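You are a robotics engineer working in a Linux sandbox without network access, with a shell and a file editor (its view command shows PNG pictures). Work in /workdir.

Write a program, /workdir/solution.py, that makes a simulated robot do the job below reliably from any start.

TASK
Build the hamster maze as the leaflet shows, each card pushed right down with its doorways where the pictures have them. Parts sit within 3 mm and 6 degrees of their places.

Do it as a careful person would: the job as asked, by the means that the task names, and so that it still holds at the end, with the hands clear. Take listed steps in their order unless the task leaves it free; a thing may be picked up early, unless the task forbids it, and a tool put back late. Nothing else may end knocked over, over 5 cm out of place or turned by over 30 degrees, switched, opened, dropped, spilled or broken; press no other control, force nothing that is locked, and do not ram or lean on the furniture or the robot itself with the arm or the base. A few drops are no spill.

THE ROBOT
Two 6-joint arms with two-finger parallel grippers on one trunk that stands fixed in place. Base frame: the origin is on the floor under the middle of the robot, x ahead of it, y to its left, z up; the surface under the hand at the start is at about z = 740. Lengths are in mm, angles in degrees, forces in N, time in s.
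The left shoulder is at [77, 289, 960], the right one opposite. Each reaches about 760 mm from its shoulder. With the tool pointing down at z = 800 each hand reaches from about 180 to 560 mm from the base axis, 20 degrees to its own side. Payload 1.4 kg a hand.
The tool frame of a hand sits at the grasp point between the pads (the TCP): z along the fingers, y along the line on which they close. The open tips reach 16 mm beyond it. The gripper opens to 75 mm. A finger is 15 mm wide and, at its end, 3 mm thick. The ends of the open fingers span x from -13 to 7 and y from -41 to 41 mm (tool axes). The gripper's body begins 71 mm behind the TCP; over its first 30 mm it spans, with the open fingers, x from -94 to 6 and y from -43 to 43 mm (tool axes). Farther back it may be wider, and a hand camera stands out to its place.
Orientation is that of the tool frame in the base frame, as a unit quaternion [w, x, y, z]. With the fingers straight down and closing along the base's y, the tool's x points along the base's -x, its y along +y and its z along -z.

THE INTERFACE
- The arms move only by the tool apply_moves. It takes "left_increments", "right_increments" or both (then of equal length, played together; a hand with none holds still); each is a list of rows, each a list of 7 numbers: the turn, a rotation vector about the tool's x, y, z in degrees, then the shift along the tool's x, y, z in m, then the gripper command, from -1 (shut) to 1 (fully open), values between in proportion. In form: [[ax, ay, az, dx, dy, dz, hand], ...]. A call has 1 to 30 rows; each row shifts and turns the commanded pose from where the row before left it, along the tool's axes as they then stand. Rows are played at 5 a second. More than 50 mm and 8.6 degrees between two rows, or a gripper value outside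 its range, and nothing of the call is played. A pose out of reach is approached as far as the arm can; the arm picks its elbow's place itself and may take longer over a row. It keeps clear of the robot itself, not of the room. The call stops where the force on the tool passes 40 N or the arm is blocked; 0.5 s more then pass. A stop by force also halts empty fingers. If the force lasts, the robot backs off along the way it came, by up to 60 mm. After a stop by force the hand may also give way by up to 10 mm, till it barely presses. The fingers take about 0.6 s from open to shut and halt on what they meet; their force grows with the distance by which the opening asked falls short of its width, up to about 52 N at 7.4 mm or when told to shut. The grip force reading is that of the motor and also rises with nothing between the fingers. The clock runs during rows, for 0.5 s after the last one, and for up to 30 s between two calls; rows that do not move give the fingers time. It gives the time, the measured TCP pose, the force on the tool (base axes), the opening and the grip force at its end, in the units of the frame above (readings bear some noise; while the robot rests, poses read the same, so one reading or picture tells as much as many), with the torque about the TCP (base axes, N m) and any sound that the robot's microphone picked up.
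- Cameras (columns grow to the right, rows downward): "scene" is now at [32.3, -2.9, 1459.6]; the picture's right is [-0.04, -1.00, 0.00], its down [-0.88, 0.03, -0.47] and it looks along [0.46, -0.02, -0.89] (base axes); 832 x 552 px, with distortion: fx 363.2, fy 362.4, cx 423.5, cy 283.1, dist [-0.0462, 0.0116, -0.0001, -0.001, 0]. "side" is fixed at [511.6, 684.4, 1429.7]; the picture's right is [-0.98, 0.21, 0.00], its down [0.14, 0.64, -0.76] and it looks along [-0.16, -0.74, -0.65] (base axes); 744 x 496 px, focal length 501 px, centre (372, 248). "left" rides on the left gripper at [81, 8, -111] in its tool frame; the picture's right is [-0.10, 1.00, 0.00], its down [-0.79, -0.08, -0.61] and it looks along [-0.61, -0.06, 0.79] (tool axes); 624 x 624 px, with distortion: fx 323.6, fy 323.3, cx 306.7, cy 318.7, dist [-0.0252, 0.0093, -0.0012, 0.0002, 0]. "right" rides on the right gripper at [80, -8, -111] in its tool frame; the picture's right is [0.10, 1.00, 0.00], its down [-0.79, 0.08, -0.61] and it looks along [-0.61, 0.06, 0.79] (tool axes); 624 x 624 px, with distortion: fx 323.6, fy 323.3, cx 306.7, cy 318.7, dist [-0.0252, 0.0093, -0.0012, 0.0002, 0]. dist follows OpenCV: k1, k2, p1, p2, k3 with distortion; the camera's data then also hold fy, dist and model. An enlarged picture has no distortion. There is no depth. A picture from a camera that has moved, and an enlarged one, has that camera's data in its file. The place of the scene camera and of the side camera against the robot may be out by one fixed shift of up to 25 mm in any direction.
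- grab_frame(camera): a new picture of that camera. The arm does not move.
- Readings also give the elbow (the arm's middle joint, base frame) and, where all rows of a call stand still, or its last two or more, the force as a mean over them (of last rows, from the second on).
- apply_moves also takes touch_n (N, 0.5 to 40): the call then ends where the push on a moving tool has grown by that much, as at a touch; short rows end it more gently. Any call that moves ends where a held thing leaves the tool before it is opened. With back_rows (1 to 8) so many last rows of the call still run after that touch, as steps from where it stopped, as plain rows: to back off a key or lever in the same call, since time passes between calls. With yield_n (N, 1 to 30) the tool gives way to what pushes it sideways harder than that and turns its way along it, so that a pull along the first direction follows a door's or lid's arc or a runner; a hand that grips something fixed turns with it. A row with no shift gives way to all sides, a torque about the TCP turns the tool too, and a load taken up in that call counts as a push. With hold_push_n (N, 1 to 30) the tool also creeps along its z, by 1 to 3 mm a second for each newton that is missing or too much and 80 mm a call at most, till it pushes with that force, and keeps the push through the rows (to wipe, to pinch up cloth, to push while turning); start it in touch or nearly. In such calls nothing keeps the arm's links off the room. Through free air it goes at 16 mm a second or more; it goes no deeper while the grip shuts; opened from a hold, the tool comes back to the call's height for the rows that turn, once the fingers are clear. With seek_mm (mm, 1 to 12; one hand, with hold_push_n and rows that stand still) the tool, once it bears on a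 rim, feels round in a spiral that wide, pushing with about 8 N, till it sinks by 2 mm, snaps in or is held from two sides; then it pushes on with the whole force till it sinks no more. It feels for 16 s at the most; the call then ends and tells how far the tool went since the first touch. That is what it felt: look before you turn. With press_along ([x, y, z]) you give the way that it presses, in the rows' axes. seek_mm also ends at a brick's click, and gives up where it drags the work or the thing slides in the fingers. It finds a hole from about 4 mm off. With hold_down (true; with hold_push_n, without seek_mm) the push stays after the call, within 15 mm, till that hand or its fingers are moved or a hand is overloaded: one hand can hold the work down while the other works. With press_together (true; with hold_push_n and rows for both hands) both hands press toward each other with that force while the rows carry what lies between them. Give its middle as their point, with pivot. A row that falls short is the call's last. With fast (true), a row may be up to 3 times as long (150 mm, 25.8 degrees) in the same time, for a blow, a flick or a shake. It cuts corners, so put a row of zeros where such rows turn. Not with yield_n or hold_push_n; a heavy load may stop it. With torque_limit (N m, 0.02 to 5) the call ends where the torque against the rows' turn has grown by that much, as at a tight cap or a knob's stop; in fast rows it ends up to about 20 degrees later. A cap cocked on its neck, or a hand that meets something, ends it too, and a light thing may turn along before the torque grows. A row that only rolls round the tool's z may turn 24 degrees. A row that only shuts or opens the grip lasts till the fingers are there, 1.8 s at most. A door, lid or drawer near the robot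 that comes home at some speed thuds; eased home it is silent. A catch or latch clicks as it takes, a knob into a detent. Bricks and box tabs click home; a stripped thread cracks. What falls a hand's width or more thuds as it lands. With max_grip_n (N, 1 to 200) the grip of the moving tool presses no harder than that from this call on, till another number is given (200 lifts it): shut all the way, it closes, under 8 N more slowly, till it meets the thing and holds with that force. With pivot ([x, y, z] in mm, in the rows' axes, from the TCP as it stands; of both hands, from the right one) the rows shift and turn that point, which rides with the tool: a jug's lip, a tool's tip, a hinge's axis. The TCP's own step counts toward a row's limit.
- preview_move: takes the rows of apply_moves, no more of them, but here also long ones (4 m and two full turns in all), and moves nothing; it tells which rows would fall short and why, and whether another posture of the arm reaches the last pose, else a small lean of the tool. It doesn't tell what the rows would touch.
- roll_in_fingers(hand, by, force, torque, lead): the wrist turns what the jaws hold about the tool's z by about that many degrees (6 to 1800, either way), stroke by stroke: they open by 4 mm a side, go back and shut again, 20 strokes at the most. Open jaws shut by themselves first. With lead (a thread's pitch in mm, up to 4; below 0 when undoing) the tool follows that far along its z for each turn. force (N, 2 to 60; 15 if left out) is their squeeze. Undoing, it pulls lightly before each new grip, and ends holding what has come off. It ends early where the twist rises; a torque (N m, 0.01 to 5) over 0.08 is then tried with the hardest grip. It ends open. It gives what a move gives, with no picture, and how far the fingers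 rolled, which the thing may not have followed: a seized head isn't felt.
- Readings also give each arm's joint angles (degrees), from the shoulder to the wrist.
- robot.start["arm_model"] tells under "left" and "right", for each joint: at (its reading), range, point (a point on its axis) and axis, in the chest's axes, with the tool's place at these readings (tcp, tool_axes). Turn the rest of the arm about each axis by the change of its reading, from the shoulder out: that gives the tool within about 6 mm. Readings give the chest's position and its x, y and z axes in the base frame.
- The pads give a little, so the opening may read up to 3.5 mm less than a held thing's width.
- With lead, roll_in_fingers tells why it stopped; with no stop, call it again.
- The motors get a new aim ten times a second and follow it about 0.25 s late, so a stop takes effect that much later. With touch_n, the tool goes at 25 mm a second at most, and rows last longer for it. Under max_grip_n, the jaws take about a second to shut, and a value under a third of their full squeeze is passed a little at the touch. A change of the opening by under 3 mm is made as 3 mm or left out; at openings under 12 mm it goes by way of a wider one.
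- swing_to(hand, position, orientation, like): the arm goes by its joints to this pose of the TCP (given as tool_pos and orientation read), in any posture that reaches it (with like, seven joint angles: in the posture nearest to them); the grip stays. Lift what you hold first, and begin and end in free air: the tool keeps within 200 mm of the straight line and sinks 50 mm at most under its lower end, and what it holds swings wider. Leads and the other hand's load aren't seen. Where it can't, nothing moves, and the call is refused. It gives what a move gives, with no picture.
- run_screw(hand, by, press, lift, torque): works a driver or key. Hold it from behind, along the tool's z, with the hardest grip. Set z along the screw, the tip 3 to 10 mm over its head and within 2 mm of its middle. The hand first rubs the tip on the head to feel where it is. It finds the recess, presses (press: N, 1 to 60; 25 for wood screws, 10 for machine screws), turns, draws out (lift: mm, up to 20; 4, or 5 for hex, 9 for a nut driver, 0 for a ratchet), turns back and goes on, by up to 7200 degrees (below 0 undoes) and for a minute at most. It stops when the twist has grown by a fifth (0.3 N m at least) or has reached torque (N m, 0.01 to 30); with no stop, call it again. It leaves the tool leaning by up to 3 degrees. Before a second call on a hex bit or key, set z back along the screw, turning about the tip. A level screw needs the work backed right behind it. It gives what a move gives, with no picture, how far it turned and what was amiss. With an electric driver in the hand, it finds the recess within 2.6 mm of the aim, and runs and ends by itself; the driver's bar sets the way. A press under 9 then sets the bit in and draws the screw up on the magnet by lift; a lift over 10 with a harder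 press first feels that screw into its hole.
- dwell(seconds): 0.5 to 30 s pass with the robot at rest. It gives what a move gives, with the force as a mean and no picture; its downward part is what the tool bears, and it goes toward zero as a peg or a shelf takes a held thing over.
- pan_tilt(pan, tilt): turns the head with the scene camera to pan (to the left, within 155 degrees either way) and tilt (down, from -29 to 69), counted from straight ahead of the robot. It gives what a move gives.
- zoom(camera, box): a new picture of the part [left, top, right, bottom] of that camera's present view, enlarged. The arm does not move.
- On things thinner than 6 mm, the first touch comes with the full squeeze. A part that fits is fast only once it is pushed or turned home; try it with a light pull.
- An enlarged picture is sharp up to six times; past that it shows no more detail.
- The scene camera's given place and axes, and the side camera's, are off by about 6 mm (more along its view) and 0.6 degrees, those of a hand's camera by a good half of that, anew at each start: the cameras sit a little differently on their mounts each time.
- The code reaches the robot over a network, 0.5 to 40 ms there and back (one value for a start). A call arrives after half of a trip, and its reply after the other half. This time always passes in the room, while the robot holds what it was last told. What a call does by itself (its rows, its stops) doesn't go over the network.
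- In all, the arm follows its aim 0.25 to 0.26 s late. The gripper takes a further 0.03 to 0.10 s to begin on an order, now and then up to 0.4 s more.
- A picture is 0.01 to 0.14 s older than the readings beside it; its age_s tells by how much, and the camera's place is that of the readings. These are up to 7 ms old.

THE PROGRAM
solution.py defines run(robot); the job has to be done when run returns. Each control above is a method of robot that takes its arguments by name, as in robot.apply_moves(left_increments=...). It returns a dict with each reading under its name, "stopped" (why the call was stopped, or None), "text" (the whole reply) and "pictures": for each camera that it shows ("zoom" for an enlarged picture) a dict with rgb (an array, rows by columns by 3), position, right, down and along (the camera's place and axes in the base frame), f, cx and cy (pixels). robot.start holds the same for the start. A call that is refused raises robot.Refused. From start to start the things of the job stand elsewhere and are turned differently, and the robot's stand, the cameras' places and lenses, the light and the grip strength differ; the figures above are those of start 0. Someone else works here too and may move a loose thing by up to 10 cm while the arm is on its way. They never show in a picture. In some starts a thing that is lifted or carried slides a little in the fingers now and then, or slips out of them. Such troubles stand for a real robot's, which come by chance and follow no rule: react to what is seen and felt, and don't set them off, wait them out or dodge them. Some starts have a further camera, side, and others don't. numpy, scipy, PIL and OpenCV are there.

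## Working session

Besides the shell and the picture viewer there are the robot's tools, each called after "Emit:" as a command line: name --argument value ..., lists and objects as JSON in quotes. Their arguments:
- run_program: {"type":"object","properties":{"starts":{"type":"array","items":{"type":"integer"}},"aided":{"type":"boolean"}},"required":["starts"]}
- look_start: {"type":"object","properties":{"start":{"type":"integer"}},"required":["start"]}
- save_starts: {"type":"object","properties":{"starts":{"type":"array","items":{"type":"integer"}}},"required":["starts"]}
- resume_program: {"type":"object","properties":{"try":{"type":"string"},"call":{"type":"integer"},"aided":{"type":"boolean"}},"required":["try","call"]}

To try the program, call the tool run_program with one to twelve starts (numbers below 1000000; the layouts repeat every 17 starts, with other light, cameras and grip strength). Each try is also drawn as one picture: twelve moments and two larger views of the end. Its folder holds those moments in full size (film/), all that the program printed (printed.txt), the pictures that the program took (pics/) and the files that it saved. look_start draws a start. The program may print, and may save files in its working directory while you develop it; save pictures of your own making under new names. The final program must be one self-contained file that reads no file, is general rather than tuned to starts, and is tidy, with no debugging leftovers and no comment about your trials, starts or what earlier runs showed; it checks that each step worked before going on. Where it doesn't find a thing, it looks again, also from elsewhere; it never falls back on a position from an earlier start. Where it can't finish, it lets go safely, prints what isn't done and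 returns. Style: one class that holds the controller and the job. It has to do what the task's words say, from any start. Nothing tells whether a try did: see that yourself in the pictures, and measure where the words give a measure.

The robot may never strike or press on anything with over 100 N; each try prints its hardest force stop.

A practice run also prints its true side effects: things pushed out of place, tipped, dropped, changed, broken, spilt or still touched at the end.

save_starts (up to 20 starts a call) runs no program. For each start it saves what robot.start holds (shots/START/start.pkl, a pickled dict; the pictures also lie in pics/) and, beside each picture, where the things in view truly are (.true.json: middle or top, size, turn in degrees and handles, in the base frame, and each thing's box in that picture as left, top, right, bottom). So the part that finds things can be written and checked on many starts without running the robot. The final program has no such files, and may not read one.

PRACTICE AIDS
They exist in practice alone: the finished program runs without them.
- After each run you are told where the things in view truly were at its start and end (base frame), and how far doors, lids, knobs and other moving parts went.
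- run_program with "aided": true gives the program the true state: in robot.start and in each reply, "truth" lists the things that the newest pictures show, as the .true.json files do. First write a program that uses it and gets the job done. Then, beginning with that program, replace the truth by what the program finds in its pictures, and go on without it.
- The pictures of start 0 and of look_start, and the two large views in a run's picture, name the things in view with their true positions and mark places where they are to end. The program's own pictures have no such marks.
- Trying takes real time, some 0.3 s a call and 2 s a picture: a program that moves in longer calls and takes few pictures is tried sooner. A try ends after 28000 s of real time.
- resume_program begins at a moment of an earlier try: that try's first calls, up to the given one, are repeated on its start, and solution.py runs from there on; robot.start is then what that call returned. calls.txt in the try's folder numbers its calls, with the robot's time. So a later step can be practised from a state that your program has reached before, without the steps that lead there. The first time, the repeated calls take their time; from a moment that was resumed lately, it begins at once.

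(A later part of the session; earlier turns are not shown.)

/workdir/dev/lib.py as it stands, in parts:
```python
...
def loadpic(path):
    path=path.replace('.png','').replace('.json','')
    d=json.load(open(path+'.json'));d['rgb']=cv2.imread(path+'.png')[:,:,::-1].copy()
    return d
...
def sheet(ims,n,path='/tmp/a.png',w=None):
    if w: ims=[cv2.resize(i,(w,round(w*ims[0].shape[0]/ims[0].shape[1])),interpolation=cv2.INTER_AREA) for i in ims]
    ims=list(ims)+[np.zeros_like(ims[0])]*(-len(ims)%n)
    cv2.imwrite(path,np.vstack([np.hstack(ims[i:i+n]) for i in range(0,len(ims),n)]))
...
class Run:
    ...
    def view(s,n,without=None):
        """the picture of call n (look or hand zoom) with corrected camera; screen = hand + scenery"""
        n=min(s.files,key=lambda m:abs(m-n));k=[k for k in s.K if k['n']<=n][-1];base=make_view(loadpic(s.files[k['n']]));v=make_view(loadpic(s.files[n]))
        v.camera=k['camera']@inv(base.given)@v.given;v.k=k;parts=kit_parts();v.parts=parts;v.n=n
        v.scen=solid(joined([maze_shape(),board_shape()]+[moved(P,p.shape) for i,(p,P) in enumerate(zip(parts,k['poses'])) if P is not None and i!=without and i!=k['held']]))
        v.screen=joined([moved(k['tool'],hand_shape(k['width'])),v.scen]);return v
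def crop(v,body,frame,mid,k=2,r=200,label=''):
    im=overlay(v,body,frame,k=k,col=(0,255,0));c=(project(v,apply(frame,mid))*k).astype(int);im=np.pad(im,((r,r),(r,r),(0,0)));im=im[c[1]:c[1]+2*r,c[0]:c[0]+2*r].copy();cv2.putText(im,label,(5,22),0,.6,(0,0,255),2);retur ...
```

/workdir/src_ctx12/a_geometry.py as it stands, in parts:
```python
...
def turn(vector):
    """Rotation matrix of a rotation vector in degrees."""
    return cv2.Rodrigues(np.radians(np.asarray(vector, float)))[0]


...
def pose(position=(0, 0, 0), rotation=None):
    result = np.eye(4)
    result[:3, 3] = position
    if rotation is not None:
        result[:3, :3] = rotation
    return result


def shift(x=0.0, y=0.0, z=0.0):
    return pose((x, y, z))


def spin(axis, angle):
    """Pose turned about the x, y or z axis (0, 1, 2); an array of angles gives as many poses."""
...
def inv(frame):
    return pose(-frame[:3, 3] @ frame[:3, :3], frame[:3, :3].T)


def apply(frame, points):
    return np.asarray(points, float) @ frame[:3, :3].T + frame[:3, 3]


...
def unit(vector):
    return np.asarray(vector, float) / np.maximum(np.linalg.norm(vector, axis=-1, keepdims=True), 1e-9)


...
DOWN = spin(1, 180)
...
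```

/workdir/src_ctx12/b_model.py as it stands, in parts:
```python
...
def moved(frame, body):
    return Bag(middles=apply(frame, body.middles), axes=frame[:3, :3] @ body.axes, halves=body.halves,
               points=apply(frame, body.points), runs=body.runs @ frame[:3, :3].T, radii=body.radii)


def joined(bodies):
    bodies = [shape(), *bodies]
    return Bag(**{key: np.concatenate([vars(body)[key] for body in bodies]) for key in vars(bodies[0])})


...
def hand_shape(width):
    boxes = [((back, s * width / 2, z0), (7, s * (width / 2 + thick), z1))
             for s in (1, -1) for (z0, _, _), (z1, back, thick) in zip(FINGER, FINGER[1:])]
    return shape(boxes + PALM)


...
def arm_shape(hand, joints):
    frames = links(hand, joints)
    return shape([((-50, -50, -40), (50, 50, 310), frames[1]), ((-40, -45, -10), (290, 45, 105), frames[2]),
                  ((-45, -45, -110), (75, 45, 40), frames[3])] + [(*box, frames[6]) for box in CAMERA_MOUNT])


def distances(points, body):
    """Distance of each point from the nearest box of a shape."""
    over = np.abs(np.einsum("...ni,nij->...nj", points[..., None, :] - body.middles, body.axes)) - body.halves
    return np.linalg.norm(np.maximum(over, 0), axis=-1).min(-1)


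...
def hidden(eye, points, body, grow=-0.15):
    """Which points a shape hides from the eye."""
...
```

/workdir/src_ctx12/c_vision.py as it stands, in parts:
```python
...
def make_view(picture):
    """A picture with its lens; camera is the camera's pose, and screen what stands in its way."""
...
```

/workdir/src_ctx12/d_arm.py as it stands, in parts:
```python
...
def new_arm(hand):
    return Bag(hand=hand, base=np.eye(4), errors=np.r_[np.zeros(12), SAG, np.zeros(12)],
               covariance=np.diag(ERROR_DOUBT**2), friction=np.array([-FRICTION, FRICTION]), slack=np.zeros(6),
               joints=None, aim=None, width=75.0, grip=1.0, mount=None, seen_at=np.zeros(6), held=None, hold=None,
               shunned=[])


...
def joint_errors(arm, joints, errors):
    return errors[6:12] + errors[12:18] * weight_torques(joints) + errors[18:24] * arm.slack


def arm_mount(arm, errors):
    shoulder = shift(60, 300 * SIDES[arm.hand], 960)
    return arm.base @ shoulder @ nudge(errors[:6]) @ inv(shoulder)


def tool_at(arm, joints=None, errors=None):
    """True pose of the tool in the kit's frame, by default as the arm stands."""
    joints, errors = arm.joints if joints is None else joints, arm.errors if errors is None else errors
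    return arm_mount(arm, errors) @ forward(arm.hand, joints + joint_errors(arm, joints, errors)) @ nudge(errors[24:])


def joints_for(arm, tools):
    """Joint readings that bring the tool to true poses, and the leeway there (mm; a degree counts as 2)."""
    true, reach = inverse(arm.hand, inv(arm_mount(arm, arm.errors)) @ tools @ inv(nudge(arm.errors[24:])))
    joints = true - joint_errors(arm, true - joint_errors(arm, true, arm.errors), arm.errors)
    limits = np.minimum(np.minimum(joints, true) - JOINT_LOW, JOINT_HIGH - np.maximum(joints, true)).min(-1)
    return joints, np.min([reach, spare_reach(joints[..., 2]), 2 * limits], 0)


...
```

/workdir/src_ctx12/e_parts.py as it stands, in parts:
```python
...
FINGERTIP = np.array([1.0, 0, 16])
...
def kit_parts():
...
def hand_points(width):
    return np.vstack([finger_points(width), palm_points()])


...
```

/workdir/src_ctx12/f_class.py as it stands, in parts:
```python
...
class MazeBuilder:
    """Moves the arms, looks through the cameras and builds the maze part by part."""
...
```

```bash
cd /workdir; ./L 202 | awk '($1>=150 && $1<=450) || $1=="STOPPED"' | grep -v -E ' (route) ' | cut -c1-230
```

```text
 152 look left 0.89 824 [0.33 -0.62 -1.27 -0.17 -0.12 -0.05] [0.13 0.08 0.1 0.02]
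 153 examine left hurdle [68.28 367.62 9.] 0.84 149 1.0 [68.19 367.01 9.] [-0. 0. 1.] [(1.08, 0), (1.05, 180), (0.58, 53), (0.57, 37)]
 153 study [1.08 1.05 0.58 0.57]
 158 look left 0.89 361 [1.08 0.73 -0.15 0.33 0.21 -0.03] [0.07 0.06 0.15 0.04]
 159 examine left hurdle [68.19 367.01 9.] 0.78 94 1.0 [68.41 367.2 9.] [0. 0. 1.] [(0.99, 0), (0.83, 180), (0.77, 90), (0.74, 90)]
 159 study [2.08 1.88 0.98 0.96]
 159 PICK left hurdle left 3.7 width 12 span 12 gape 22 [0. 0. -1.] [70.91 375.85 24.]
 163 look left 0.86 323 [3.8 3.65 1.6 0.62 0.11 -0.02] [0.13 0.14 0.15 0.04]
 164 follow 0.86 143 1.0 [-0.05 0.1 0.08]
 167 look left 0.9 189 [2.44 2.79 0.78 0.35 -0.18 -0.07] [0.12 0.06 0.1 0.06]
 168 follow 0.88 147 1.0 [-0. 0.2 -0.01]
 181 look left 0.88 153 [0.4 0.06 -0.58 0.38 -0.3 0.06] [0.12 0.06 0.08 0.07]
 182 follow 0.89 149 1.0 [0.03 -0.07 -0.19]
 184 at grasp [0.19 0.63 -0.29 -0.15 -0.02 -0.14]
 185 width 0.0
 186 SETBACK the fingers have missed the left hurdle
 192 look left 0.89 832 [-0.28 0.66 -0.14 -0.12 0.06 -0.05] [0.13 0.07 0.09 0.02]
 193 examine left hurdle [68.18 367.24 9.] 0.88 156 1.0 [69.04 366.43 9.] [-0. 0. 1.] [(1.12, 0), (1.06, 180), (0.61, 90), (0.6, 36)]
 193 study [1.12 1.06 0.61 0.6]
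 198 look left 0.83 415 [0.84 -0.28 -0.79 0.64 0.3 -0.09] [0.07 0.11 0.16 0.03]
 199 examine left hurdle [69.04 366.43 9.] 0.9 99 1.0 [68.52 366.51 9.] [-0. 0. 1.] [(1.1, 0), (0.87, 180), (0.65, 50), (0.63, 90)]
 199 study [2.22 1.92 0.96 0.89]
 199 PICK left hurdle left 5.3 width 12 span 14.0 gape 22 [-4.96 -1.32 11.08 -6.71 0.01] [0.21 0.07 -0.97] [69.04 378.85 25.13]
 203 look left 0.85 186 [-2.18 -2.36 3.56 0.32 -0.15 0.02] [0.44 0.25 0.55 0.08]
 204 follow 0.79 128 1.0 [0.62 -1.86 -0.3]
 211 look left 0.85 186 [-0.55 -1.29 0.17 0.24 0.02 0.05] [0.2 0.11 0.15 0.09]
 212 follow 0.89 138 0.96 [0.07 0.55 0.12]
 219 look left 0.86 149 [-0.22 -0.42 -0.8 0.35 -0.16 0.02] [0.17 0.1 0.1 0.11]
 220 follow 0.91 145 0.74 [-0.12 0.3 -0.04]
 222 at grasp [-0.38 -0.34 -0.04 0.3 -0.42 -0.]
 223 width 11.9
 224 look left 0.91 147 [-0.03 -0.17 -0.47 0.47 -0.23 0.09] [0.23 0.13 0.14 0.12]
 225 gripped 0.6 91 [1.12 0.17 0.01 0.56 -1.86 0.34] [0.18 0.31 0.37 0.73 0.52 0.28] [0.17 0.57 -0.03 -1.62 1.06 0.34]
 225 gripped 0.97 128 [-0.49 0. -0.06 1.38 4.4 0.37] [0.14 0.22 0.3 0.46 0.37 0.22] [-0.16 2.12 0.32 10.47 0.26 -0.99]
 225 gripped 0.97 128 [-0.47 0.04 -0.07 -0.02 -1.22 0.34] [0.14 0.22 0.3 0.46 0.37 0.21] [-0.13 2.17 0.26 10.59 0.3 -0.99]
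 228 look left 0.85 187 [-0.44 -0.56 2.59 0.16 0.08 -0.1] [0.2 0.11 0.13 0.09]
 228 held 0.43 54 [0. 0.26 0.56 -0.01 0. 0.07] slid 0.45 56 [-0. 0.66 0.15] 0.25 
 228 PLACE 1.1 [0. 93. 6.] [0. 0. 1.] True
 232 look left 0.81 893 [0.96 0.84 0.93 -0.37 0.14 0.05] [0.09 0.06 0.08 0.02]
 235 overview 0.81 [-0.19 -0.03 0.29 0.03 0.01 0.04]
 236 side view scene 0.93 830 [0.09 -0.16 0.61 0.03 -0.02 0.04] [0.12 0.08 0.18]
 236 closely 0.55 129 [-0.19 0.18 1.06 0.32 0.73 0.38] slid 0.59 142 [-0.75 2.31 3.2] 3.01 
 236 held 0.52 66 [-0. 0.1 -0.26 0.02 -0. 0.08] slid 0.52 65 [0.02 -0.08 -0.86] 0.77 
 243 look left 0.78 622 [0.76 -0.2 -1.16 -0.01 0.2 0.01] [0.05 0.04 0.05 0.03]
 243 held 0.6 43 [-0. 0.34 -0.24 -0.09 0. 0.02] slid 0.69 52 [-0.02 -0.89 2.52] 2.62 
 243 hover [-0.38 -0.83 2.71 -0.35 -0.97 2.39] 11.41
 245 down [-0.09 0.52 6.32 -0.26 0.13 -0.19]
 247 down [-0.55 -1.52 2.81 -0.85 0.26 -0.19]
 249 down [-0.63 -1.84 2.21 -1.04 0.3 -0.19]
 251 down [-0.61 -1.74 1.88 -1.05 0.3 -0.19]
 252 look left 0.83 528 [-0.24 0.92 -1.29 -0.27 0.02 0.04] [0.05 0.04 0.05 0.03]
 255 overview 0.8 [-0.29 0.07 0.34 -0.01 0.04 0.02]
 256 side view scene 0.9 719 [0.03 -0.22 0.59 0.05 -0.16 0.] [0.12 0.08 0.18]
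 256 closely 0.51 57 [0.28 0.12 0.61 0.09 0.06 -0.07] slid 0.59 65 [-0.42 1.86 2.84] 3.38 SLID
 256 held 0.62 19 [-0. 0.07 -1.71 -0.01 -0. -0.01] slid 0.7 22 [-0.01 -2.04 -0.83] 1.22 
 256 CAUGHT [-1.1 -0.29 4.38 -1.07 -0.74 1.84]
 263 look left 0.86 589 [0.67 -0.4 1.75 0.03 0.04 0.02] [0.05 0.04 0.05 0.03]
 263 held 0.74 23 [-0. 0.16 -0.4 -0.01 -0. 0.02] slid 0.72 22 [0. -0.13 -1.59] 1.49 
 263 hover [-0.04 -0.13 2.61 -0.04 -0.14 2.49] 3.34
 265 down [-0.01 -0.73 2.57 0.02 0.08 -0.01]
 267 down [-0.04 -0.8 1.64 -0.03 0.09 -0.01]
 269 down [0.48 1.07 0.67 0.22 -0.01 -0.]
 269 IN left hurdle True
 278 look left 0.9 1351 [-0.32 0.27 1.07 0.23 -0.13 -0.03] [0.05 0.05 0.05 0.01]
 279 examine left hurdle [0. 93. 15.] 0.84 128 0.75 [3.01 92.5 14.99] [0.91 0. 0.4] [(0.89, 66), (0.81, 121), (0.7, 60), (0.68, 90)]
 279 study [0.89 0.81 0.7 0.68]
 283 look left 0.88 1256 [0.88 -0.02 0.61 -0.08 0.07 0.03] [0.06 0.04 0.05 0.01]
 284 examine left hurdle [3.01 92.5 14.99] 0.85 136 0.83 [3.1 92.56 15.07] [0.92 -0. 0.39] [(0.93, 67), (0.81, 108), (0.8, 90), (0.74, 90)]
 284 study [1.83 1.55 1.07 1.02]
 284 placed False 5.15 [-5.18 -0.42 5.55]
 284 SETBACK no hand can bring the left hurdle to its place
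 286 PICK left hurdle left 58.0 width 44 span 48.0 gape 5 [1.87 -0.59 -13.56 -9.89 21.69] [-0.11 0.24 -0.96] [4.22 88.99 30.58]
 290 look left 0.88 1313 [-0.59 0.65 0.28 0.13 -0.34 -0.13] [0.05 0.04 0.05 0.01]
 291 follow 0.81 115 0.58 [0.12 0.06 0.04]
 294 look left 0.88 972 [0.52 0.24 -0.29 0.13 -0.19 0.03] [0.03 0.04 0.05 0.01]
 295 follow 0.79 112 0.56 [-0.11 -0.35 0.65]
 300 look left 0.84 688 [0.81 0.78 -0.18 0.01 -0.1 -0.05] [0.03 0.03 0.05 0.02]
 301 follow 0.79 113 0.57 [0.09 0.45 -0.79]
 309 at grasp [0.27 -1.04 -0.23 0.29 1.03 -0.01]
 310 width 0.0
 311 SETBACK the fingers have missed the left hurdle
 317 look left 0.87 1143 [0.06 -0.12 0.31 0.17 0.05 -0.07] [0.06 0.06 0.06 0.02]
 318 examine left hurdle [2.9 92.49 14.89] 0.85 127 0.96 [12.64 97.77 15.16] [-0.87 -0.33 0.37] [(0.97, 68), (0.94, 102), (0.86, 90), (0.84, 90)]
 318 study [0.97 0.94 0.86 0.84]
 322 look left 0.87 832 [0.65 1.43 -0.41 -0.16 0.04 -0.08] [0.09 0.06 0.08 0.02]
 323 examine left hurdle [12.64 97.77 15.16] 0.8 116 0.97 [14.84 98.12 12.] [0.94 0.34 0.] [(1.01, 90), (0.97, 90), (0.89, 90), (0.87, 90)]
 323 study [1.84 1.84 1.04 1.28]
 328 look left 0.87 1185 [0.83 -0.57 0.32 0.39 -0.01 -0.01] [0.1 0.09 0.08 0.02]
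 329 examine left hurdle [14.84 98.12 12.] 0.78 50 1.0 [17.18 84.08 28.] [-0.34 0.94 -0.] [(0.93, 90), (0.92, 90), (0.83, 90), (0.8, 90)]
 329 study [1.52 1.55 2.67 2.63]
 329 PICK left hurdle left 31.6 width 18 span 18 gape 22 [0. -0. -1.] [20.52 82.26 27.]
 334 look left 0.83 922 [0.56 0.12 -1.31 0.1 0.12 -0.01] [0.07 0.04 0.07 0.02]
 335 follow 0.66 72 0.76 [-1.15 0. 0.]
 338 look left 0.85 690 [0.6 -0.03 -0.24 -0.11 0.18 -0.07] [0.06 0.03 0.06 0.02]
 339 follow 0.67 68 0.71 [-0.33 0. -0.]
 342 look left 0.83 536 [0.45 -0.02 -0.71 -0.04 0.11 -0.06] [0.06 0.03 0.06 0.02]
 343 follow 0.62 50 0.39 [-0.17 0. 0.]
 345 at grasp [0.95 -0.59 0.63 -0.09 0.4 0.07]
 346 width 17.7
 347 look left 0.8 578 [-0.51 0.54 -0.55 -0.26 -0.15 0.03] [0.06 0.03 0.06 0.02]
 348 gripped 0.59 44 [-0.24 -0.29 0.02 0.62 2.37 1.36] [0.17 0.25 0.38 0.99 2.03 0.49] [0.57 -0.59 -0.37 -2.02 -1.41 1.33]
 348 gripped 0.66 47 [-0.34 -0.32 0.01 0.54 3.5 1.29] [0.17 0.25 0.38 1.03 2.04 0.48] [0.66 -0.85 -0.46 -3.36 -1.73 1.33]
 348 gripped 0.7 49 [-0.37 -0.33 0. 0.54 3.7 1.2] [0.17 0.25 0.38 1.03 1.99 0.49] [0.67 -0.94 -0.48 -3.8 -1.8 1.31]
 351 look left 0.85 782 [-0.64 0.13 1.51 -0.15 -0.12 0.01] [0.06 0.03 0.06 0.02]
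 351 held 0.74 86 [0. -0.03 0.46 -0.01 0. 0.11] slid 0.73 84 [0.07 0.29 0.62] 0.42 
 351 PLACE 23.2 [-63.64 323.64 6.] [-0.71 0.71 -0.] False
 355 look left 0.91 528 [0.08 0.04 -1. 0.26 0.1 -0.07] [0.09 0.07 0.14 0.03]
 355 held 0.76 97 [0. -0.08 0.03 0. 0. 0.15] slid 0.76 97 [0.08 -0.13 0.39] 0.26 
 358 look left 0.88 400 [0.13 0.06 -0.49 0.03 0.22 0.06] [0.06 0.05 0.09 0.03]
 358 held 0.76 98 [0. -0.12 -0.01 0.02 0. 0.15] slid 0.76 98 [0.07 -0.16 0.44] 0.3 
 360 set down [-0.48 -1.38 -0. -0.05 0.02 -0.13] -1.38
 369 look left 0.89 1325 [0.16 1.64 0.29 -0.12 0.11 -0.03] [0.1 0.06 0.13 0.01]
 370 examine left hurdle [-70. 330. 6.] 0.87 131 1.0 [-71.28 328.53 6.] [-0.7 0.72 -0.] [(1.1, 90), (0.94, 90), (0.77, 63), (0.72, 118)]
 370 study [1.1 0.94 0.77 0.72]
 370 PICK left hurdle left 16.8 width 44 span 44 gape 22 [0.45 -0.46 -0.77] [-79.86 337.4 19.15]
 375 look left 0.94 780 [1.73 -0.42 0.46 0.35 0.03 0.06] [0.1 0.07 0.12 0.03]
 376 follow 0.8 113 0.98 [0.24 0. 0.]
 379 look left 0.93 563 [0.5 0.04 0.48 0.2 -0.18 0.08] [0.09 0.07 0.11 0.03]
 380 follow 0.79 114 1.0 [-0.07 0. 0.]
 385 look left 0.95 399 [0.17 0.87 0.58 -0.12 -0.19 0.] [0.09 0.08 0.12 0.05]
 386 follow 0.78 114 1.0 [0.02 0. -0.]
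 398 at grasp [0.94 -0.73 -1.11 -0.12 -0.13 0.19]
 399 width 43.2
 400 look left 0.95 401 [0.4 -0.22 0.25 0.14 -0.01 -0.03] [0.1 0.08 0.12 0.05]
 401 gripped 0.78 102 [0.33 -0.26 0.14 -3.49 -3.34 -0.26] [0.12 0.1 0.3 1.15 1.12 0.23] [1.23 0.12 -0.16 0.19 -4.83 -0.18]
 401 gripped 0.78 102 [0.33 -0.26 0.14 -3.47 -3.36 -0.25] [0.12 0.1 0.3 1.15 1.12 0.23] [1.23 0.13 -0.16 0.19 -4.83 -0.18]
 401 gripped 0.78 102 [0.33 -0.26 0.14 -3.45 -3.37 -0.24] [0.12 0.1 0.3 1.15 1.12 0.23] [1.23 0.13 -0.16 0.2 -4.83 -0.18]
 404 look left 0.93 676 [0.49 -0.45 0.87 0.19 -0.07 0.1] [0.1 0.07 0.12 0.03]
 404 held 0.62 81 [-0.01 0.01 0.04 -0.01 -0. -0.02] slid 0.73 96 [-0.01 -0.85 -1.32] 0.83 
 404 PLACE 14.0 [-71.35 330.78 0.87] [0.15 -0.09 0.98] False
 408 look left 0.85 1274 [0.01 0.79 0.36 0.1 0.37 0.01] [0.06 0.05 0.09 0.02]
 408 held 0.72 95 [0. 0.01 -0.62 0.05 -0. -0.02] slid 0.74 97 [0.04 -0.6 -0.53] 0.48 
 411 look left 0.85 885 [-0.78 -0.13 0.16 0.08 0.14 -0.11] [0.06 0.05 0.08 0.02]
 411 held 0.73 97 [-0. -0.01 -0.19 -0. -0. -0.] slid 0.74 98 [0. -0.11 -0.36] 0.15 
 413 set down [1.14 0.37 -0.2 0.34 -0.23 -0.04] -0.27
 422 look left 0.9 1345 [0.13 1.33 -0.06 0.12 0.09 0.03] [0.11 0.06 0.13 0.01]
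 423 examine left hurdle [-70. 330. 9.] 0.96 153 0.98 [-71.18 329.11 9.] [0. 0. 1.] [(1.18, 0), (1.11, 180), (0.6, 90), (0.6, 136)]
 423 study [1.18 1.11 0.6 0.6]
 427 look left 0.88 612 [-0.48 -0.36 -0.54 0.2 0.04 -0.11] [0.17 0.08 0.16 0.03]
 428 examine left hurdle [-71.18 329.11 9.] 0.95 157 0.96 [-70.9 329.18 9.] [-0. 0. 1.] [(1.17, 0), (0.97, 180), (0.84, 90), (0.83, 90)]
 428 study [2.35 2.07 1.17 1.21]
 428 PICK left hurdle left 2.9 width 12 span 12 gape 22 [0. -0. -1.] [-70.4 330.05 24.]
 432 look left 0.87 553 [0.43 0.42 -0.03 0.2 0.06 -0.03] [0.12 0.05 0.16 0.02]
 433 follow 0.94 157 0.93 [-0.34 0.04 -0.03]
 436 look left 0.85 454 [-0.16 0.17 -0.47 0.14 -0.03 -0.08] [0.09 0.04 0.17 0.02]
 437 follow 0.96 160 0.93 [0.08 -0. 0.03]
 440 look left 0.85 365 [0.04 -0.02 -0.9 0.12 0.11 0.02] [0.06 0.03 0.16 0.02]
 441 follow 0.89 148 0.33 [0.35 0.03 0.07]
 441 at grasp [-0.1 -0.14 0.19 0.02 -0.04 0.26]
 442 width 11.6
 443 look left 0.88 376 [0.21 -0.03 -0.2 0.1 0.04 -0.07] [0.05 0.03 0.16 0.02]
 444 gripped 0.96 92 [0.05 -0.08 -0.02 0.45 0.09 0.25] [0.17 0.24 0.35 0.55 0.44 0.2] [-0.13 0.16 -0.01 0.3 0.35 0.25]
 444 gripped 0.96 92 [0.05 -0.08 -0.02 0.44 0.07 0.11] [0.17 0.24 0.35 0.55 0.44 0.2] [-0.13 0.16 -0.01 0.3 0.35 0.25]
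 444 gripped 0.94 92 [0.06 -0.06 -0.03 0.47 0.06 -0.03] [0.17 0.24 0.35 0.54 0.44 0.2] [-0.11 0.16 -0.03 0.32 0.38 0.26]
 447 look left 0.85 488 [-0.78 0.08 1.38 0.23 -0.23 -0.17] [0.09 0.04 0.15 0.02]
 447 held 0.83 81 [-0. 0.02 0.07 0.02 0. 0.03] slid 0.82 80 [-0. 0.06 0.14] 0.12 
 447 PLACE 1.8 [0. 93. 6.] [0. 0. 1.] True
```

```bash
cd /workdir; sed -n '165,190p' runs/042_start202/calls.txt; cat dev/t80.py; python3 dev/v.py 202 167:1.5 181:1.5 219:1.5
```

```text
165 264.8 s apply_moves
166 265.8 s dwell
167 265.8 s grab_frame
168 265.9 s zoom
169 266.7 s swing_to
170 267.7 s dwell
171 268.5 s swing_to
172 269.5 s dwell
173 270.3 s swing_to
174 271.3 s dwell
175 272.1 s swing_to
176 273.1 s dwell
177 273.8 s swing_to
178 274.9 s dwell
179 275.8 s apply_moves
180 276.8 s dwell
181 276.9 s grab_frame
182 276.9 s zoom
183 277.8 s swing_to
184 278.8 s dwell
185 281.7 s apply_moves
186 283.1 s apply_moves
187 285.6 s apply_moves
188 286.6 s dwell
189 293.7 s apply_moves
190 294.7 s dwell
exec(open('/workdir/dev/lib.py').read())
ims=[]
for a in sys.argv[1:]:
    s,n=a.split(':');n=int(n);R=Run(s)
    k=[k for k in R.K if k['n']==n and k.get('side')][0];h=[q for q in R.K if q['n']<n and q['hand']==k['hand'] and not q.get('side')][-1]
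    part=kit_parts()[h['held']];v=R.view(h['n']);v.tool=h['tool']
    side=make_view(loadpic(R.files[n]));side.camera=k['camera'];side.screen=Bag(**k['screen'])
    P=h['tool']@h['hold']
    ims+=[crop(v,part.shape,P,part.middle,3,200,a),crop(side,part.shape,P,part.middle,1.5,200,a)]
sheet(ims,4)
```

View /tmp/a.png

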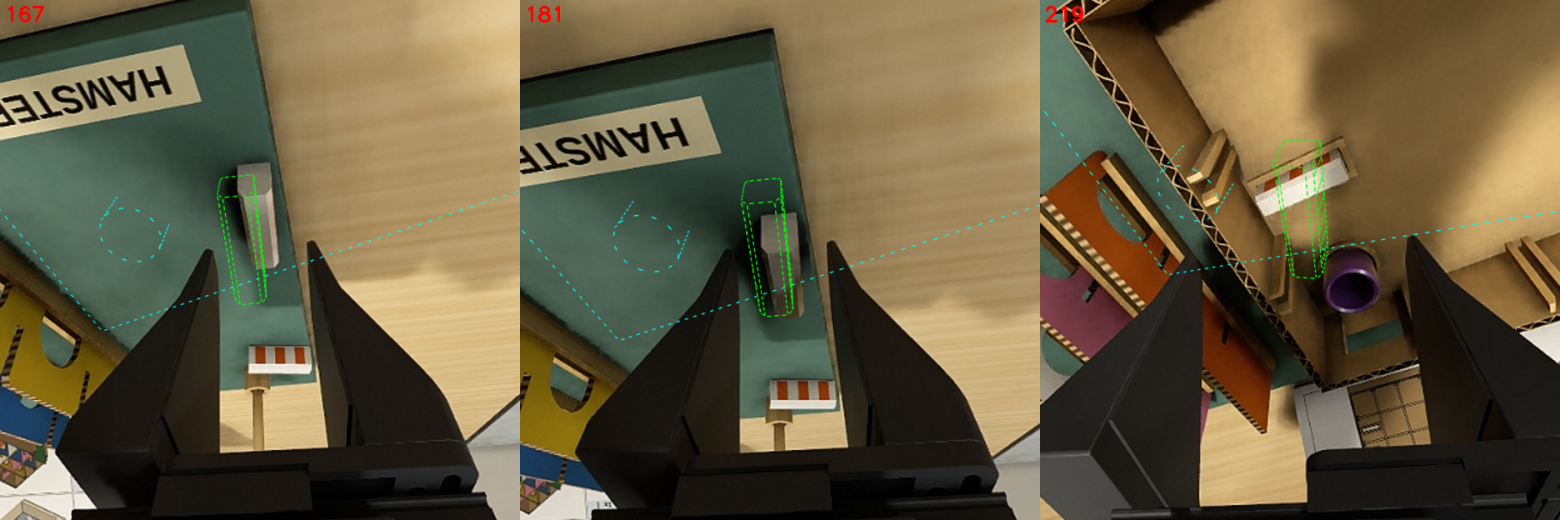

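```bash
cd /workdir; ls runs/042_start202/pics/*.png | wc -l; ls runs/042_start202/pics | head -20; grep -c -E 'grab_frame|zoom' runs/042_start202/calls.txt; cat runs/042_start202/pics/$(ls runs/042_start202/pics | grep json | sed -n 30p); cat > dev/v2.py <<'E'
# usage: v2.py start n... : like v.py, but finds the picture by its camera place
import sys;A=sys.argv[1:]
exec(open('/workdir/dev/lib.py').read())
run=sorted(glob.glob('/workdir/runs/*_start'+A[0]))[-1]
print(sorted(int(f.split('/')[-1].split('_')[0]) for f in glob.glob(run+'/pics/*.png')))
E
python3 dev/v2.py 202
```

```text
232
000_left.json
000_left.png
000_right.json
000_right.png
000_scene.json
000_scene.png
000_side.json
000_side.png
005_left.json
005_left.png
010_right.json
010_right.png
013_scene.json
013_scene.png
014_left.json
014_left.png
015_right.json
015_right.png
024_scene.json
024_scene.png
228
{"position": [498.9, 602.9, 1014.2], "right": [0.993, -0.0414, 0.1104], "down": [-0.1068, -0.7131, 0.6929], "along": [0.05, -0.6998, -0.7126], "f": 323.6, "cx": 306.7, "cy": 318.7, "fy": 323.3, "dist": [-0.0252, 0.0093, -0.0012, 0.0002, 0], "model": "radial", "age_s": 0.137}[0, 0, 0, 0, 5, 10, 13, 14, 15, 24, 25, 30, 31, 36, 37, 43, 44, 48, 49, 56, 57, 60, 65, 69, 70, 79, 102, 103, 109, 110, 115, 116, 119, 120, 124, 125, 127, 128, 131, 136, 139, 140, 148, 155, 170, 171, 177, 178, 184, 185, 190, 191, 194, 195, 209, 210, 221, 222, 228, 229, 234, 235, 242, 243, 250, 251, 256, 257, 260, 264, 267, 268, 275, 284, 288, 289, 296, 312, 313, 317, 318, 326, 327, 330, 331, 336, 337, 354, 355, 359, 360, 366, 367, 373, 374, 377, 378, 381, 382, 386, 387, 390, 395, 398, 409, 410, 416, 417, 420, 421, 426, 427, 441, 442, 445, 450, 453, 464, 465, 469, 470, 475, 476, 479, 480, 483, 484, 486, 487, 490, 494, 497, 498, 503, 518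, 519, 523, 529, 532, 534, 537, 540, 543, 544, 549, 581, 588, 595, 602, 606, 609, 613, 616, 617, 622, 627, 654, 660, 665, 674, 688, 691, 695, 698, 699, 705, 708, 736, 745, 748, 757, 761, 764, 768, 771, 772, 777, 780, 805, 812, 815, 818, 822, 826, 829, 832, 833, 838, 847, 848, 883, 887, 892, 899, 909, 912, 916, 919, 920, 925, 952, 953, 956, 961, 966, 969, 973, 976, 979, 982, 983, 990, 1014, 1015, 1018, 1023, 1026, 1035, 1039, 1042, 1045, 1048, 1049, 1062, 1065, 1074, 1077, 1078, 1085, 1106, 1107, 1110]
```

```bash
cd /workdir; rm dev/v2.py; sed -i "s#fs=sorted(f for f in glob.glob(\(s.dir\|run\)+'/pics/\*.png') if '/000_' not in f)#fs=sorted((f for f in glob.glob(\1+'/pics/*.png') if '/000_' not in f),key=lambda f:int(f.split('/')[-1].split('_')[0]))#" dev/lib.py dev/v.py; grep -c 'key=lambda f:int' dev/lib.py dev/v.py; python3 dev/v.py 202 167:1.5 181:1.5 219:1.5
```

```text
dev/lib.py:2
dev/v.py:1
```

View /tmp/a.png

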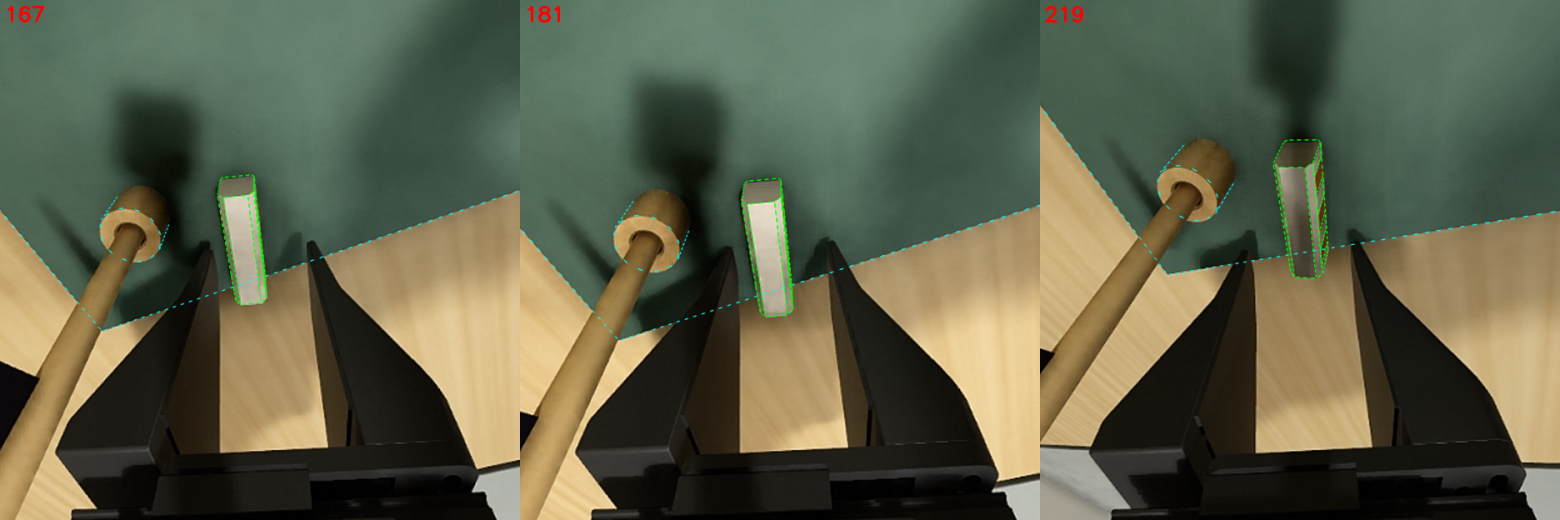

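```bash
cd /workdir; cat > dev/t91.py <<'E'
exec(open('/workdir/dev/lib.py').read())
R=Run('202')
for k in R.K:
    if 158<k['n']<226: print(k['n'],k['tool'][:3,3],k['tool'][:3,2],'tip',apply(k['tool'],FINGERTIP),k['joints'],'width',k['width'],'part',None if k['poses'][2] is None else k['poses'][2][:3,3],'errs',k['errors'][24:])
E
python3 dev/t91.py; ./L 202 | awk '($1>=159 && $1<=190)'
```

```text
163 [ 59.34 369.41 118.62] [ 0.01  0.   -1.  ] tip [ 59.19 368.51 102.62] [-32.94  57.82  40.2   75.22  91.5   38.57] width 33.0 part [ 68.41 367.2    0.  ] errs [ 2.06  1.75  0.94  0.31 -0.02 -0.01]
167 [ 63.69 371.57  30.61] [-0.02 -0.01 -1.  ] tip [ 63.02 370.38  14.63] [-32.94  64.94  46.96  63.56  91.5   38.81] width 33.0 part [ 68.3  367.18   0.  ] errs [ 2.27  2.29  0.65  0.29 -0.14 -0.05]
181 [ 66.5  373.28  19.76] [-0.01 -0.01 -1.  ] tip [ 66.05 372.22   3.77] [-33.01  65.18  49.06  60.5   91.47  38.84] width 33.0 part [ 68.1  367.23   0.  ] errs [ 1.87  1.68  0.18  0.34 -0.2  -0.01]
192 [ 53.43 378.02  85.23] [ 0.2  -0.16 -0.97] tip [ 55.86 376.06  69.5 ] [-30.81  44.27  71.69  52.5   77.16 -72.43] width 74.8 part [ 68.18 367.24   0.  ] errs [-0.18  0.43 -0.08 -0.07  0.03 -0.03]
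198 [ 55.15 380.2   90.73] [ 0.22 -0.15 -0.96] tip [ 59.41 377.1   75.59] [-41.69  41.67  80.39  48.47  76.25  96.46] width 74.8 part [ 69.04 366.43   0.  ] errs [ 0.51 -0.15 -0.42  0.34  0.16 -0.05]
203 [ 76.09 384.05 100.98] [ 0.23  0.09 -0.97] tip [ 79.59 384.45  85.34] [-34.79  43.81  69.63  46.4   87.64  39.86] width 35.7 part [ 68.52 366.51   0.  ] errs [-0.4  -0.44  0.68  0.13 -0.05  0.01]
211 [ 73.76 380.78  53.6 ] [ 0.23  0.07 -0.97] tip [ 77.15 380.96  37.93] [-34.79  47.28  75.18  38.07  87.33  39.48] width 35.7 part [ 70.48 366.65   0.  ] errs [-0.47 -0.84  0.41  0.13 -0.02  0.03]
219 [ 71.76 379.67  29.01] [ 0.23  0.07 -0.97] tip [ 75.13 379.84  13.34] [-34.83  49.41  77.45  33.96  87.33  39.36] width 35.7 part [ 69.96 366.86   0.  ] errs [-0.4  -0.74 -0.15  0.17 -0.05  0.02]
224 [ 69.21 379.6   23.71] [ 0.23  0.07 -0.97] tip [ 72.65 379.8    8.05] [-35.01  49.41  78.66  32.68  87.33  39.36] width 11.9 part [ 69.64 366.82   0.  ] errs [-0.31 -0.63 -0.25  0.24 -0.09  0.04]
 159 examine left hurdle [68.19 367.01 9.] 0.78 94 1.0 [68.41 367.2 9.] [0. 0. 1.] [(0.99, 0), (0.83, 180), (0.77, 90), (0.74, 90)]
 159 study [2.08 1.88 0.98 0.96]
 159 PICK left hurdle left 3.7 width 12 span 12 gape 22 [0. 0. -1.] [70.91 375.85 24.]
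 160 route 1 0.0 25
 163 look left 0.86 323 [3.8 3.65 1.6 0.62 0.11 -0.02] [0.13 0.14 0.15 0.04]
 164 follow 0.86 143 1.0 [-0.05 0.1 0.08]
 167 look left 0.9 189 [2.44 2.79 0.78 0.35 -0.18 -0.07] [0.12 0.06 0.1 0.06]
 168 follow 0.88 147 1.0 [-0. 0.2 -0.01]
 181 look left 0.88 153 [0.4 0.06 -0.58 0.38 -0.3 0.06] [0.12 0.06 0.08 0.07]
 182 follow 0.89 149 1.0 [0.03 -0.07 -0.19]
 184 at grasp [0.19 0.63 -0.29 -0.15 -0.02 -0.14]
 185 width 0.0
 186 SETBACK the fingers have missed the left hurdle
 188 route 2 0.0 57
```

```bash
cd /workdir; cat > dev/t92.py <<'E'
exec(open('/workdir/dev/lib.py').read())
def arm_of(k):
    arm=new_arm(k['hand']);arm.errors=k['errors'];arm.joints=k['joints'];arm.base=k['tool']@inv(tool_at(arm));return arm
if __name__=='__main__' and len(sys.argv)==1:
  R=Run('202');K={k['n']:k for k in R.K}
  arm=arm_of(K[163]);t=K[181]['tool'].copy();t[:3,:3]=turn(np.degrees(np.cross(t[:3,2],[0,0,-1])))@t[:3,:3];t[:3,3]=[70.9,375.8,48]
  j,l=joints_for(arm,np.array([shift(z=z)@t for z in np.linspace(70,-24,20)]))
  print(arm.joints);print(np.c_[np.linspace(118,24,20),j,l]);print(K[167]['joints'])
  R=Run('201');K=[k for k in R.K if k['n']==138][0];right=arm_of(K)
  L=[k for k in R.K if k['hand']=='left' and k['n']<138][-1];left=arm_of(L)
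  print(K['tool'][:3,3],right.joints)
  B=MazeBuilder.__new__(MazeBuilder);B.arms=[left,right];right.width=30
  point=apply(K['tool']@K['hold'],(0,0,11));side=1
  y = side * max(side * apply(left.base, (0, 300 * side, 0))[1], side * point[1] + 320)
  for back,z in itertools.product((60,140,220,0),(280,330)):
    eye=np.array([point[0]-back,y,z]);sight=unit(point-eye)
    aimed = spin(2, np.degrees(np.arctan2(sight[1], sight[0]))) @ spin(1, np.degrees(np.arcsin(-sight[2])) - 40)
    tool = pose(eye) @ aimed @ DOWN @ pose(-L['mount'][:3, 3]);joints,leeway=joints_for(left,tool)
    oth=joined([moved(arm_mount(right,right.errors),arm_shape('right',right.joints)),moved(tool_at(right),hand_shape(30))])
    print(back,z,leeway,distances(apply(tool,hand_points(75)),oth).min(),hidden(eye,point[None],oth),tool[:3,3])
E
python3 dev/t92.py
```

```text
[-32.94  57.82  40.2   75.22  91.5   38.57]
[[118.   -32.83  71.54  13.41  88.81  91.57  38.95 -14.57]
 [113.05 -32.83  67.85  22.03  83.88  91.57  38.94  -4.7 ]
 [108.11 -32.84  66.55  25.76  81.45  91.57  38.94   0.15]
 [103.16 -32.85  65.73  28.52  79.51  91.57  38.93   4.04]
 [ 98.21 -32.86  65.15  30.79  77.81  91.57  38.92   5.69]
 [ 93.26 -32.86  64.73  32.74  76.28  91.57  38.92   7.06]
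 [ 88.32 -32.87  64.43  34.46  74.87  91.57  38.91   8.4 ]
 [ 83.37 -32.88  64.22  36.    73.54  91.57  38.9    9.69]
 [ 78.42 -32.88  64.08  37.4   72.28  91.57  38.89  10.94]
 [ 73.47 -32.89  64.    38.67  71.09  91.57  38.89  12.14]
 [ 68.53 -32.9   63.98  39.84  69.94  91.57  38.88  13.3 ]
 [ 63.58 -32.91  64.    40.91  68.84  91.57  38.87  14.42]
 [ 58.63 -32.91  64.07  41.91  67.78  91.57  38.87  15.49]
 [ 53.68 -32.92  64.17  42.83  66.75  91.57  38.86  16.51]
 [ 48.74 -32.93  64.31  43.68  65.76  91.57  38.85  17.49]
 [ 43.79 -32.93  64.48  44.48  64.79  91.58  38.84  18.42]
 [ 38.84 -32.94  64.69  45.21  63.85  91.58  38.84  19.31]
 [ 33.89 -32.95  64.92  45.89  62.94  91.58  38.83  20.15]
 [ 28.95 -32.96  65.17  46.52  62.06  91.58  38.82  20.94]
 [ 24.   -32.96  65.46  47.1   61.19  91.58  38.82  21.68]]
[-32.94  64.94  46.96  63.56  91.5   38.81]
[ 49.2  -89.77  91.72] [ 54.19  57.84  62.33  55.03 130.73 -98.31]
60 280 32.3179054729558 0.0 [ True] [  7.61 132.62 183.48]
60 330 8.809892847578197 0.0 [ True] [  5.7  142.83 224.59]
140 280 45.14368116565893 0.0 [ True] [-50.82 134.25 186.38]
140 330 19.91059736382627 0.0 [ True] [-54.76 143.26 227.39]
220 280 52.170353031687696 2.9734887378708432 [ True] [-112.07  138.23  190.72]
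220 330 26.031277787041063 4.990953102007546 [ True] [-117.15  145.62  231.71]
0 280 18.65149914042422 14.764383846436658 [ True] [ 50.59 133.3  182.77]
0 330 -4.122516137674381 21.418018022580966 [ True] [ 50.59 143.82 223.91]
```

```bash
cd /workdir; cat > dev/t93.py <<'E'
sys_argv=None
import sys;sys.argv.append('x')
exec(open('/workdir/dev/t92.py').read())
out=[]
for d in sorted(glob.glob('/workdir/runs/04*')):
    try: K=pickle.load(open(d+'/log.pkl','rb'))[0]
    except Exception: continue
    ds=[]
    for i,k in enumerate(K):
        if k.get('side') and k['n']==K[i-1]['n']+1 and K[i-1]['held'] is None:
            h=[q for q in K[:i] if q['hand']!=k['hand']][-1];a=arm_of(h)
            oth=joined([moved(arm_mount(a,a.errors),arm_shape(a.hand,a.joints+joint_errors(a,a.joints,a.errors))),moved(tool_at(a),hand_shape(h['width']))])
            ds.append((k['part'],round(float(distances(apply(k['tool'],hand_points(k['width'])),oth).min()))))
    print(d[-12:],ds)
E
python3 dev/t93.py; python3 dev/t80.py 201:74 200:$(./L 200 | awk '$2=="closely"{print $1;exit}')
```

```text
/040_start67 [(5, 289), (6, 207), (7, 154)]
/040_start69 [(5, 44), (6, 59), (7, 66)]
/040_start70 [(5, 51), (6, 71), (7, 109)]
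/040_start71 [(5, 59), (6, 68), (7, 99)]
/040_start72 [(5, 62), (6, 100), (7, 166)]
/040_start73 [(5, 59), (6, 58), (7, 77)]
/040_start74 [(5, 228), (6, 43), (7, 46)]
/040_start75 [(5, 61), (6, 65), (7, 102)]
/040_start81 [(5, 39), (6, 61), (7, 65)]
/041_start63 [(0, 169)]
/041_start64 [(0, 114)]
/041_start67 [(0, 154), (0, 165), (0, 196), (0, 195), (0, 194), (0, 192), (0, 195), (0, 194), (0, 192), (0, 173), (0, 197), (0, 204), (0, 169)]
/041_start68 [(0, 66)]
/041_start73 [(0, 105)]
/041_start75 [(0, 24)]
042_start200 [(0, 110), (5, 42), (6, 64), (7, 72)]
042_start201 [(0, 112), (0, 119), (5, 219), (6, 46), (7, 64)]
042_start202 [(0, 143), (5, 278), (6, 191), (7, 139)]
042_start203 [(0, 146), (5, 285), (6, 202), (7, 147)]
042_start204 [(0, 84), (5, 64), (6, 98), (7, 162)]
042_start205 [(0, 101), (5, 45), (6, 57), (7, 63)]
042_start206 [(0, 97), (5, 43), (6, 63), (7, 99)]
042_start207 [(0, 60), (5, 59), (6, 68), (7, 116)]
042_start208 [(0, 105), (5, 70), (6, 111), (7, 176)]
042_start209 [(0, 101), (5, 52), (6, 48), (7, 66)]Traceback (most recent call last):
  File "/workdir/dev/t80.py", line 6, in <module>
    part=kit_parts()[h['held']];v=R.view(h['n']);v.tool=h['tool']
         ~~~~~~~~~~~^^^^^^^^^^^
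TypeError: list indices must be integers or slices, not NoneType
```

View /tmp/a.png

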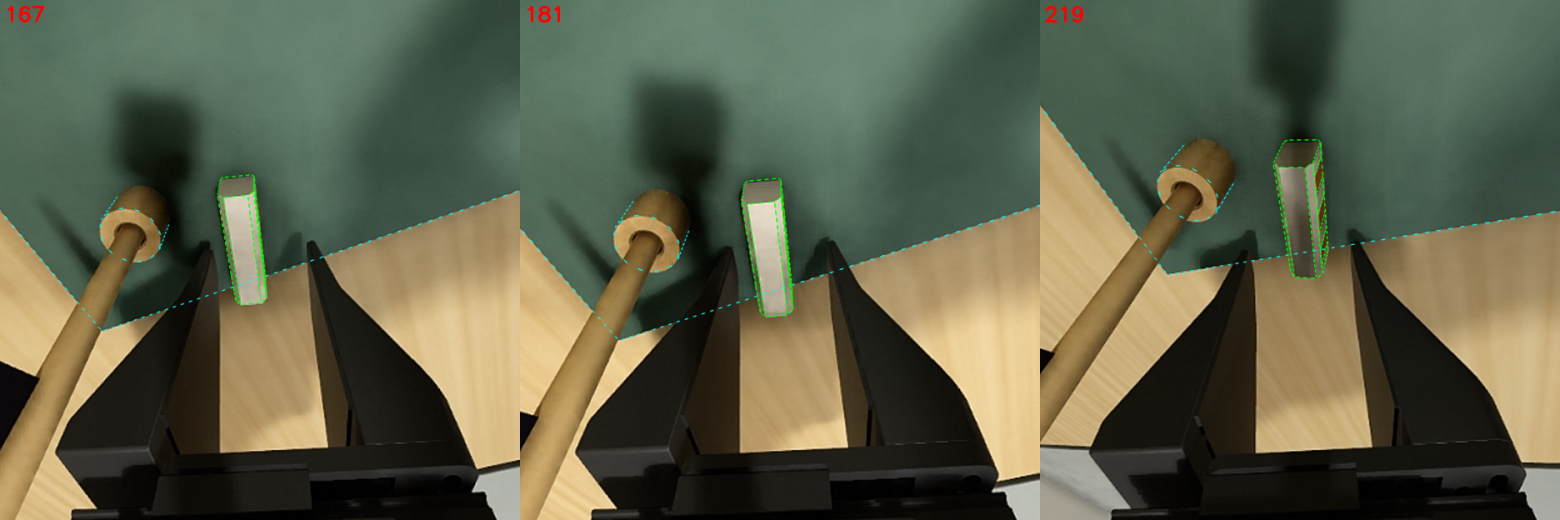

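```bash
cd /workdir; grep -n "def crop" -A8 dev/lib.py; cat > dev/t94.py <<'E'
import sys;A=sys.argv[1:]
exec(open('/workdir/dev/lib.py').read())
MazeBuilder.log=lambda *a:None
def cases(dirs,which=(0,)):
    for d in dirs:
        try: R=Run(d[len('/workdir/'):])
        except Exception: continue
        lines=open(d+'/log.txt').read().split('\n')
        for i,k in enumerate(R.K):
            if k.get('side') and k['part'] in which:
                hs=[q for q in R.K[:i] if q['held']==k['part'] and not q.get('side')]
                if not hs or k['n']-hs[-1]['n']>14: continue
                h=hs[-1];part=kit_parts()[k['part']];v=R.view(h['n']);v.tool=h['tool']
                side=make_view(loadpic(R.files[k['n']]));side.camera=k['camera'];side.screen=Bag(**k['screen'])
                nxt=[q for q in R.K[i+1:] if q['held']==k['part']][:1]
                true=None
                tl=[l for l in lines if l.split()[:3]==[str(k['n']),'TRUE','held']]
                if tl and nxt: true=apply(h['tool']@nxt[0]['hold'],part.middle)+np.array(tl[0].split('[')[1].split(']')[0].split(),float)
                yield Bag(name=d.split('start')[1]+':'+str(k['n']),part=part,views=[v,side],hold=h['hold'],after=nxt[0]['hold'] if nxt else None,true=true)
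if A:
    ims=[]
    for c in cases(sorted(glob.glob('/workdir/runs/04[12]*'))):
        if c.name in A:
            P=c.views[0].tool@c.hold
            ims+=[crop(v,c.part.shape,P,c.part.middle,k,200,c.name) for v,k in zip(c.views,(3.5,1.2))]
    sheet(ims,4)
E
python3 dev/t94.py 201:74 67:61 200:$(./L 200 | awk '$2=="closely"{print $1;exit}') 208:57; for s in 200 201 202 203 204 205 206 207 208 209; do ./L $s | awk '$2=="closely"{print;exit}'; ./L $s | awk '$2=="placed"{print;exit}'; done
```

```text
61:def crop(v,body,frame,mid,k=2,r=200,label=''):
62-    im=overlay(v,body,frame,k=k,col=(0,255,0));c=(project(v,apply(frame,mid))*k).astype(int);im=np.pad(im,((r,r),(r,r),(0,0)));im=im[c[1]:c[1]+2*r,c[0]:c[0]+2*r].copy();cv2.putText(im,label,(5,22),0,.6,(0,0,255),2);return im
 55 closely 0.49 69 [0.34 0.01 -0.08 0.02 0.21 -0.] slid 0.5 72 [-1.33 1.21 -2.43] 11.71 
 77 placed True 0.45 [1.11 0.74 0.]
 74 closely 0.43 60 [0.37 0.01 -0.02 0. 0.18 0.] slid 0.49 65 [3.35 -1.08 0.59] 12.39 
 106 placed False 1.17 [-1.47 2.94 1.21]
 59 closely 0.58 87 [0.04 0.48 -0.14 -0.28 -0.25 -0.21] slid 0.62 93 [-0.34 -0.63 0.81] 2.5 
 86 placed True 0.48 [1.21 -0.06 0.]
 62 closely 0.52 75 [0.41 -0.11 -0.1 -0.02 0.38 0.06] slid 0.48 70 [0.7 -1.21 2.95] 8.06 
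 89 placed True 0.49 [-1.21 0.93 0.]
 63 closely 0.79 82 [-0. -0.17 -0.27 0.09 -0. -0.03] slid 0.81 84 [0.05 -1.37 -0.39] 4.67 
 84 placed True 0.35 [-0.18 -0.89 0.]
 62 closely 0.57 85 [0.89 0.21 -0.4 -0.21 0.5 -0.13] slid 0.6 89 [0.9 -0.43 0.57] 0.33 
 88 placed True 0.39 [-0.98 0.65 0.]
 61 closely 0.59 86 [0.21 -0.35 -0.59 -0.02 1.81 0.15] slid 0.62 89 [0.27 -0.74 2.65] 1.98 
 96 placed True 0.48 [1.19 -0.52 0.]
 116 closely 0.89 93 [-0.01 0.02 0.29 -0.03 -0. 0.] slid 0.9 94 [-0. 0.3 -0.26] 0.51 
 137 placed True 0.37 [-0.94 -0.74 0.]
 57 closely 0.37 55 [0.97 0.11 0.23 0.03 -0.84 -0.06] slid 0.62 90 [2.17 0.57 -2.36] 7.3 SLID
 81 placed True 0.43 [1.09 -0.8 0.]
 63 closely 0.46 66 [-0.21 -0.05 -0.07 0.01 0.14 0.02] slid 0.5 75 [-0.32 0.73 -2.05] 5.9 
 89 placed True 0.34 [0.86 -0.39 0.]
```

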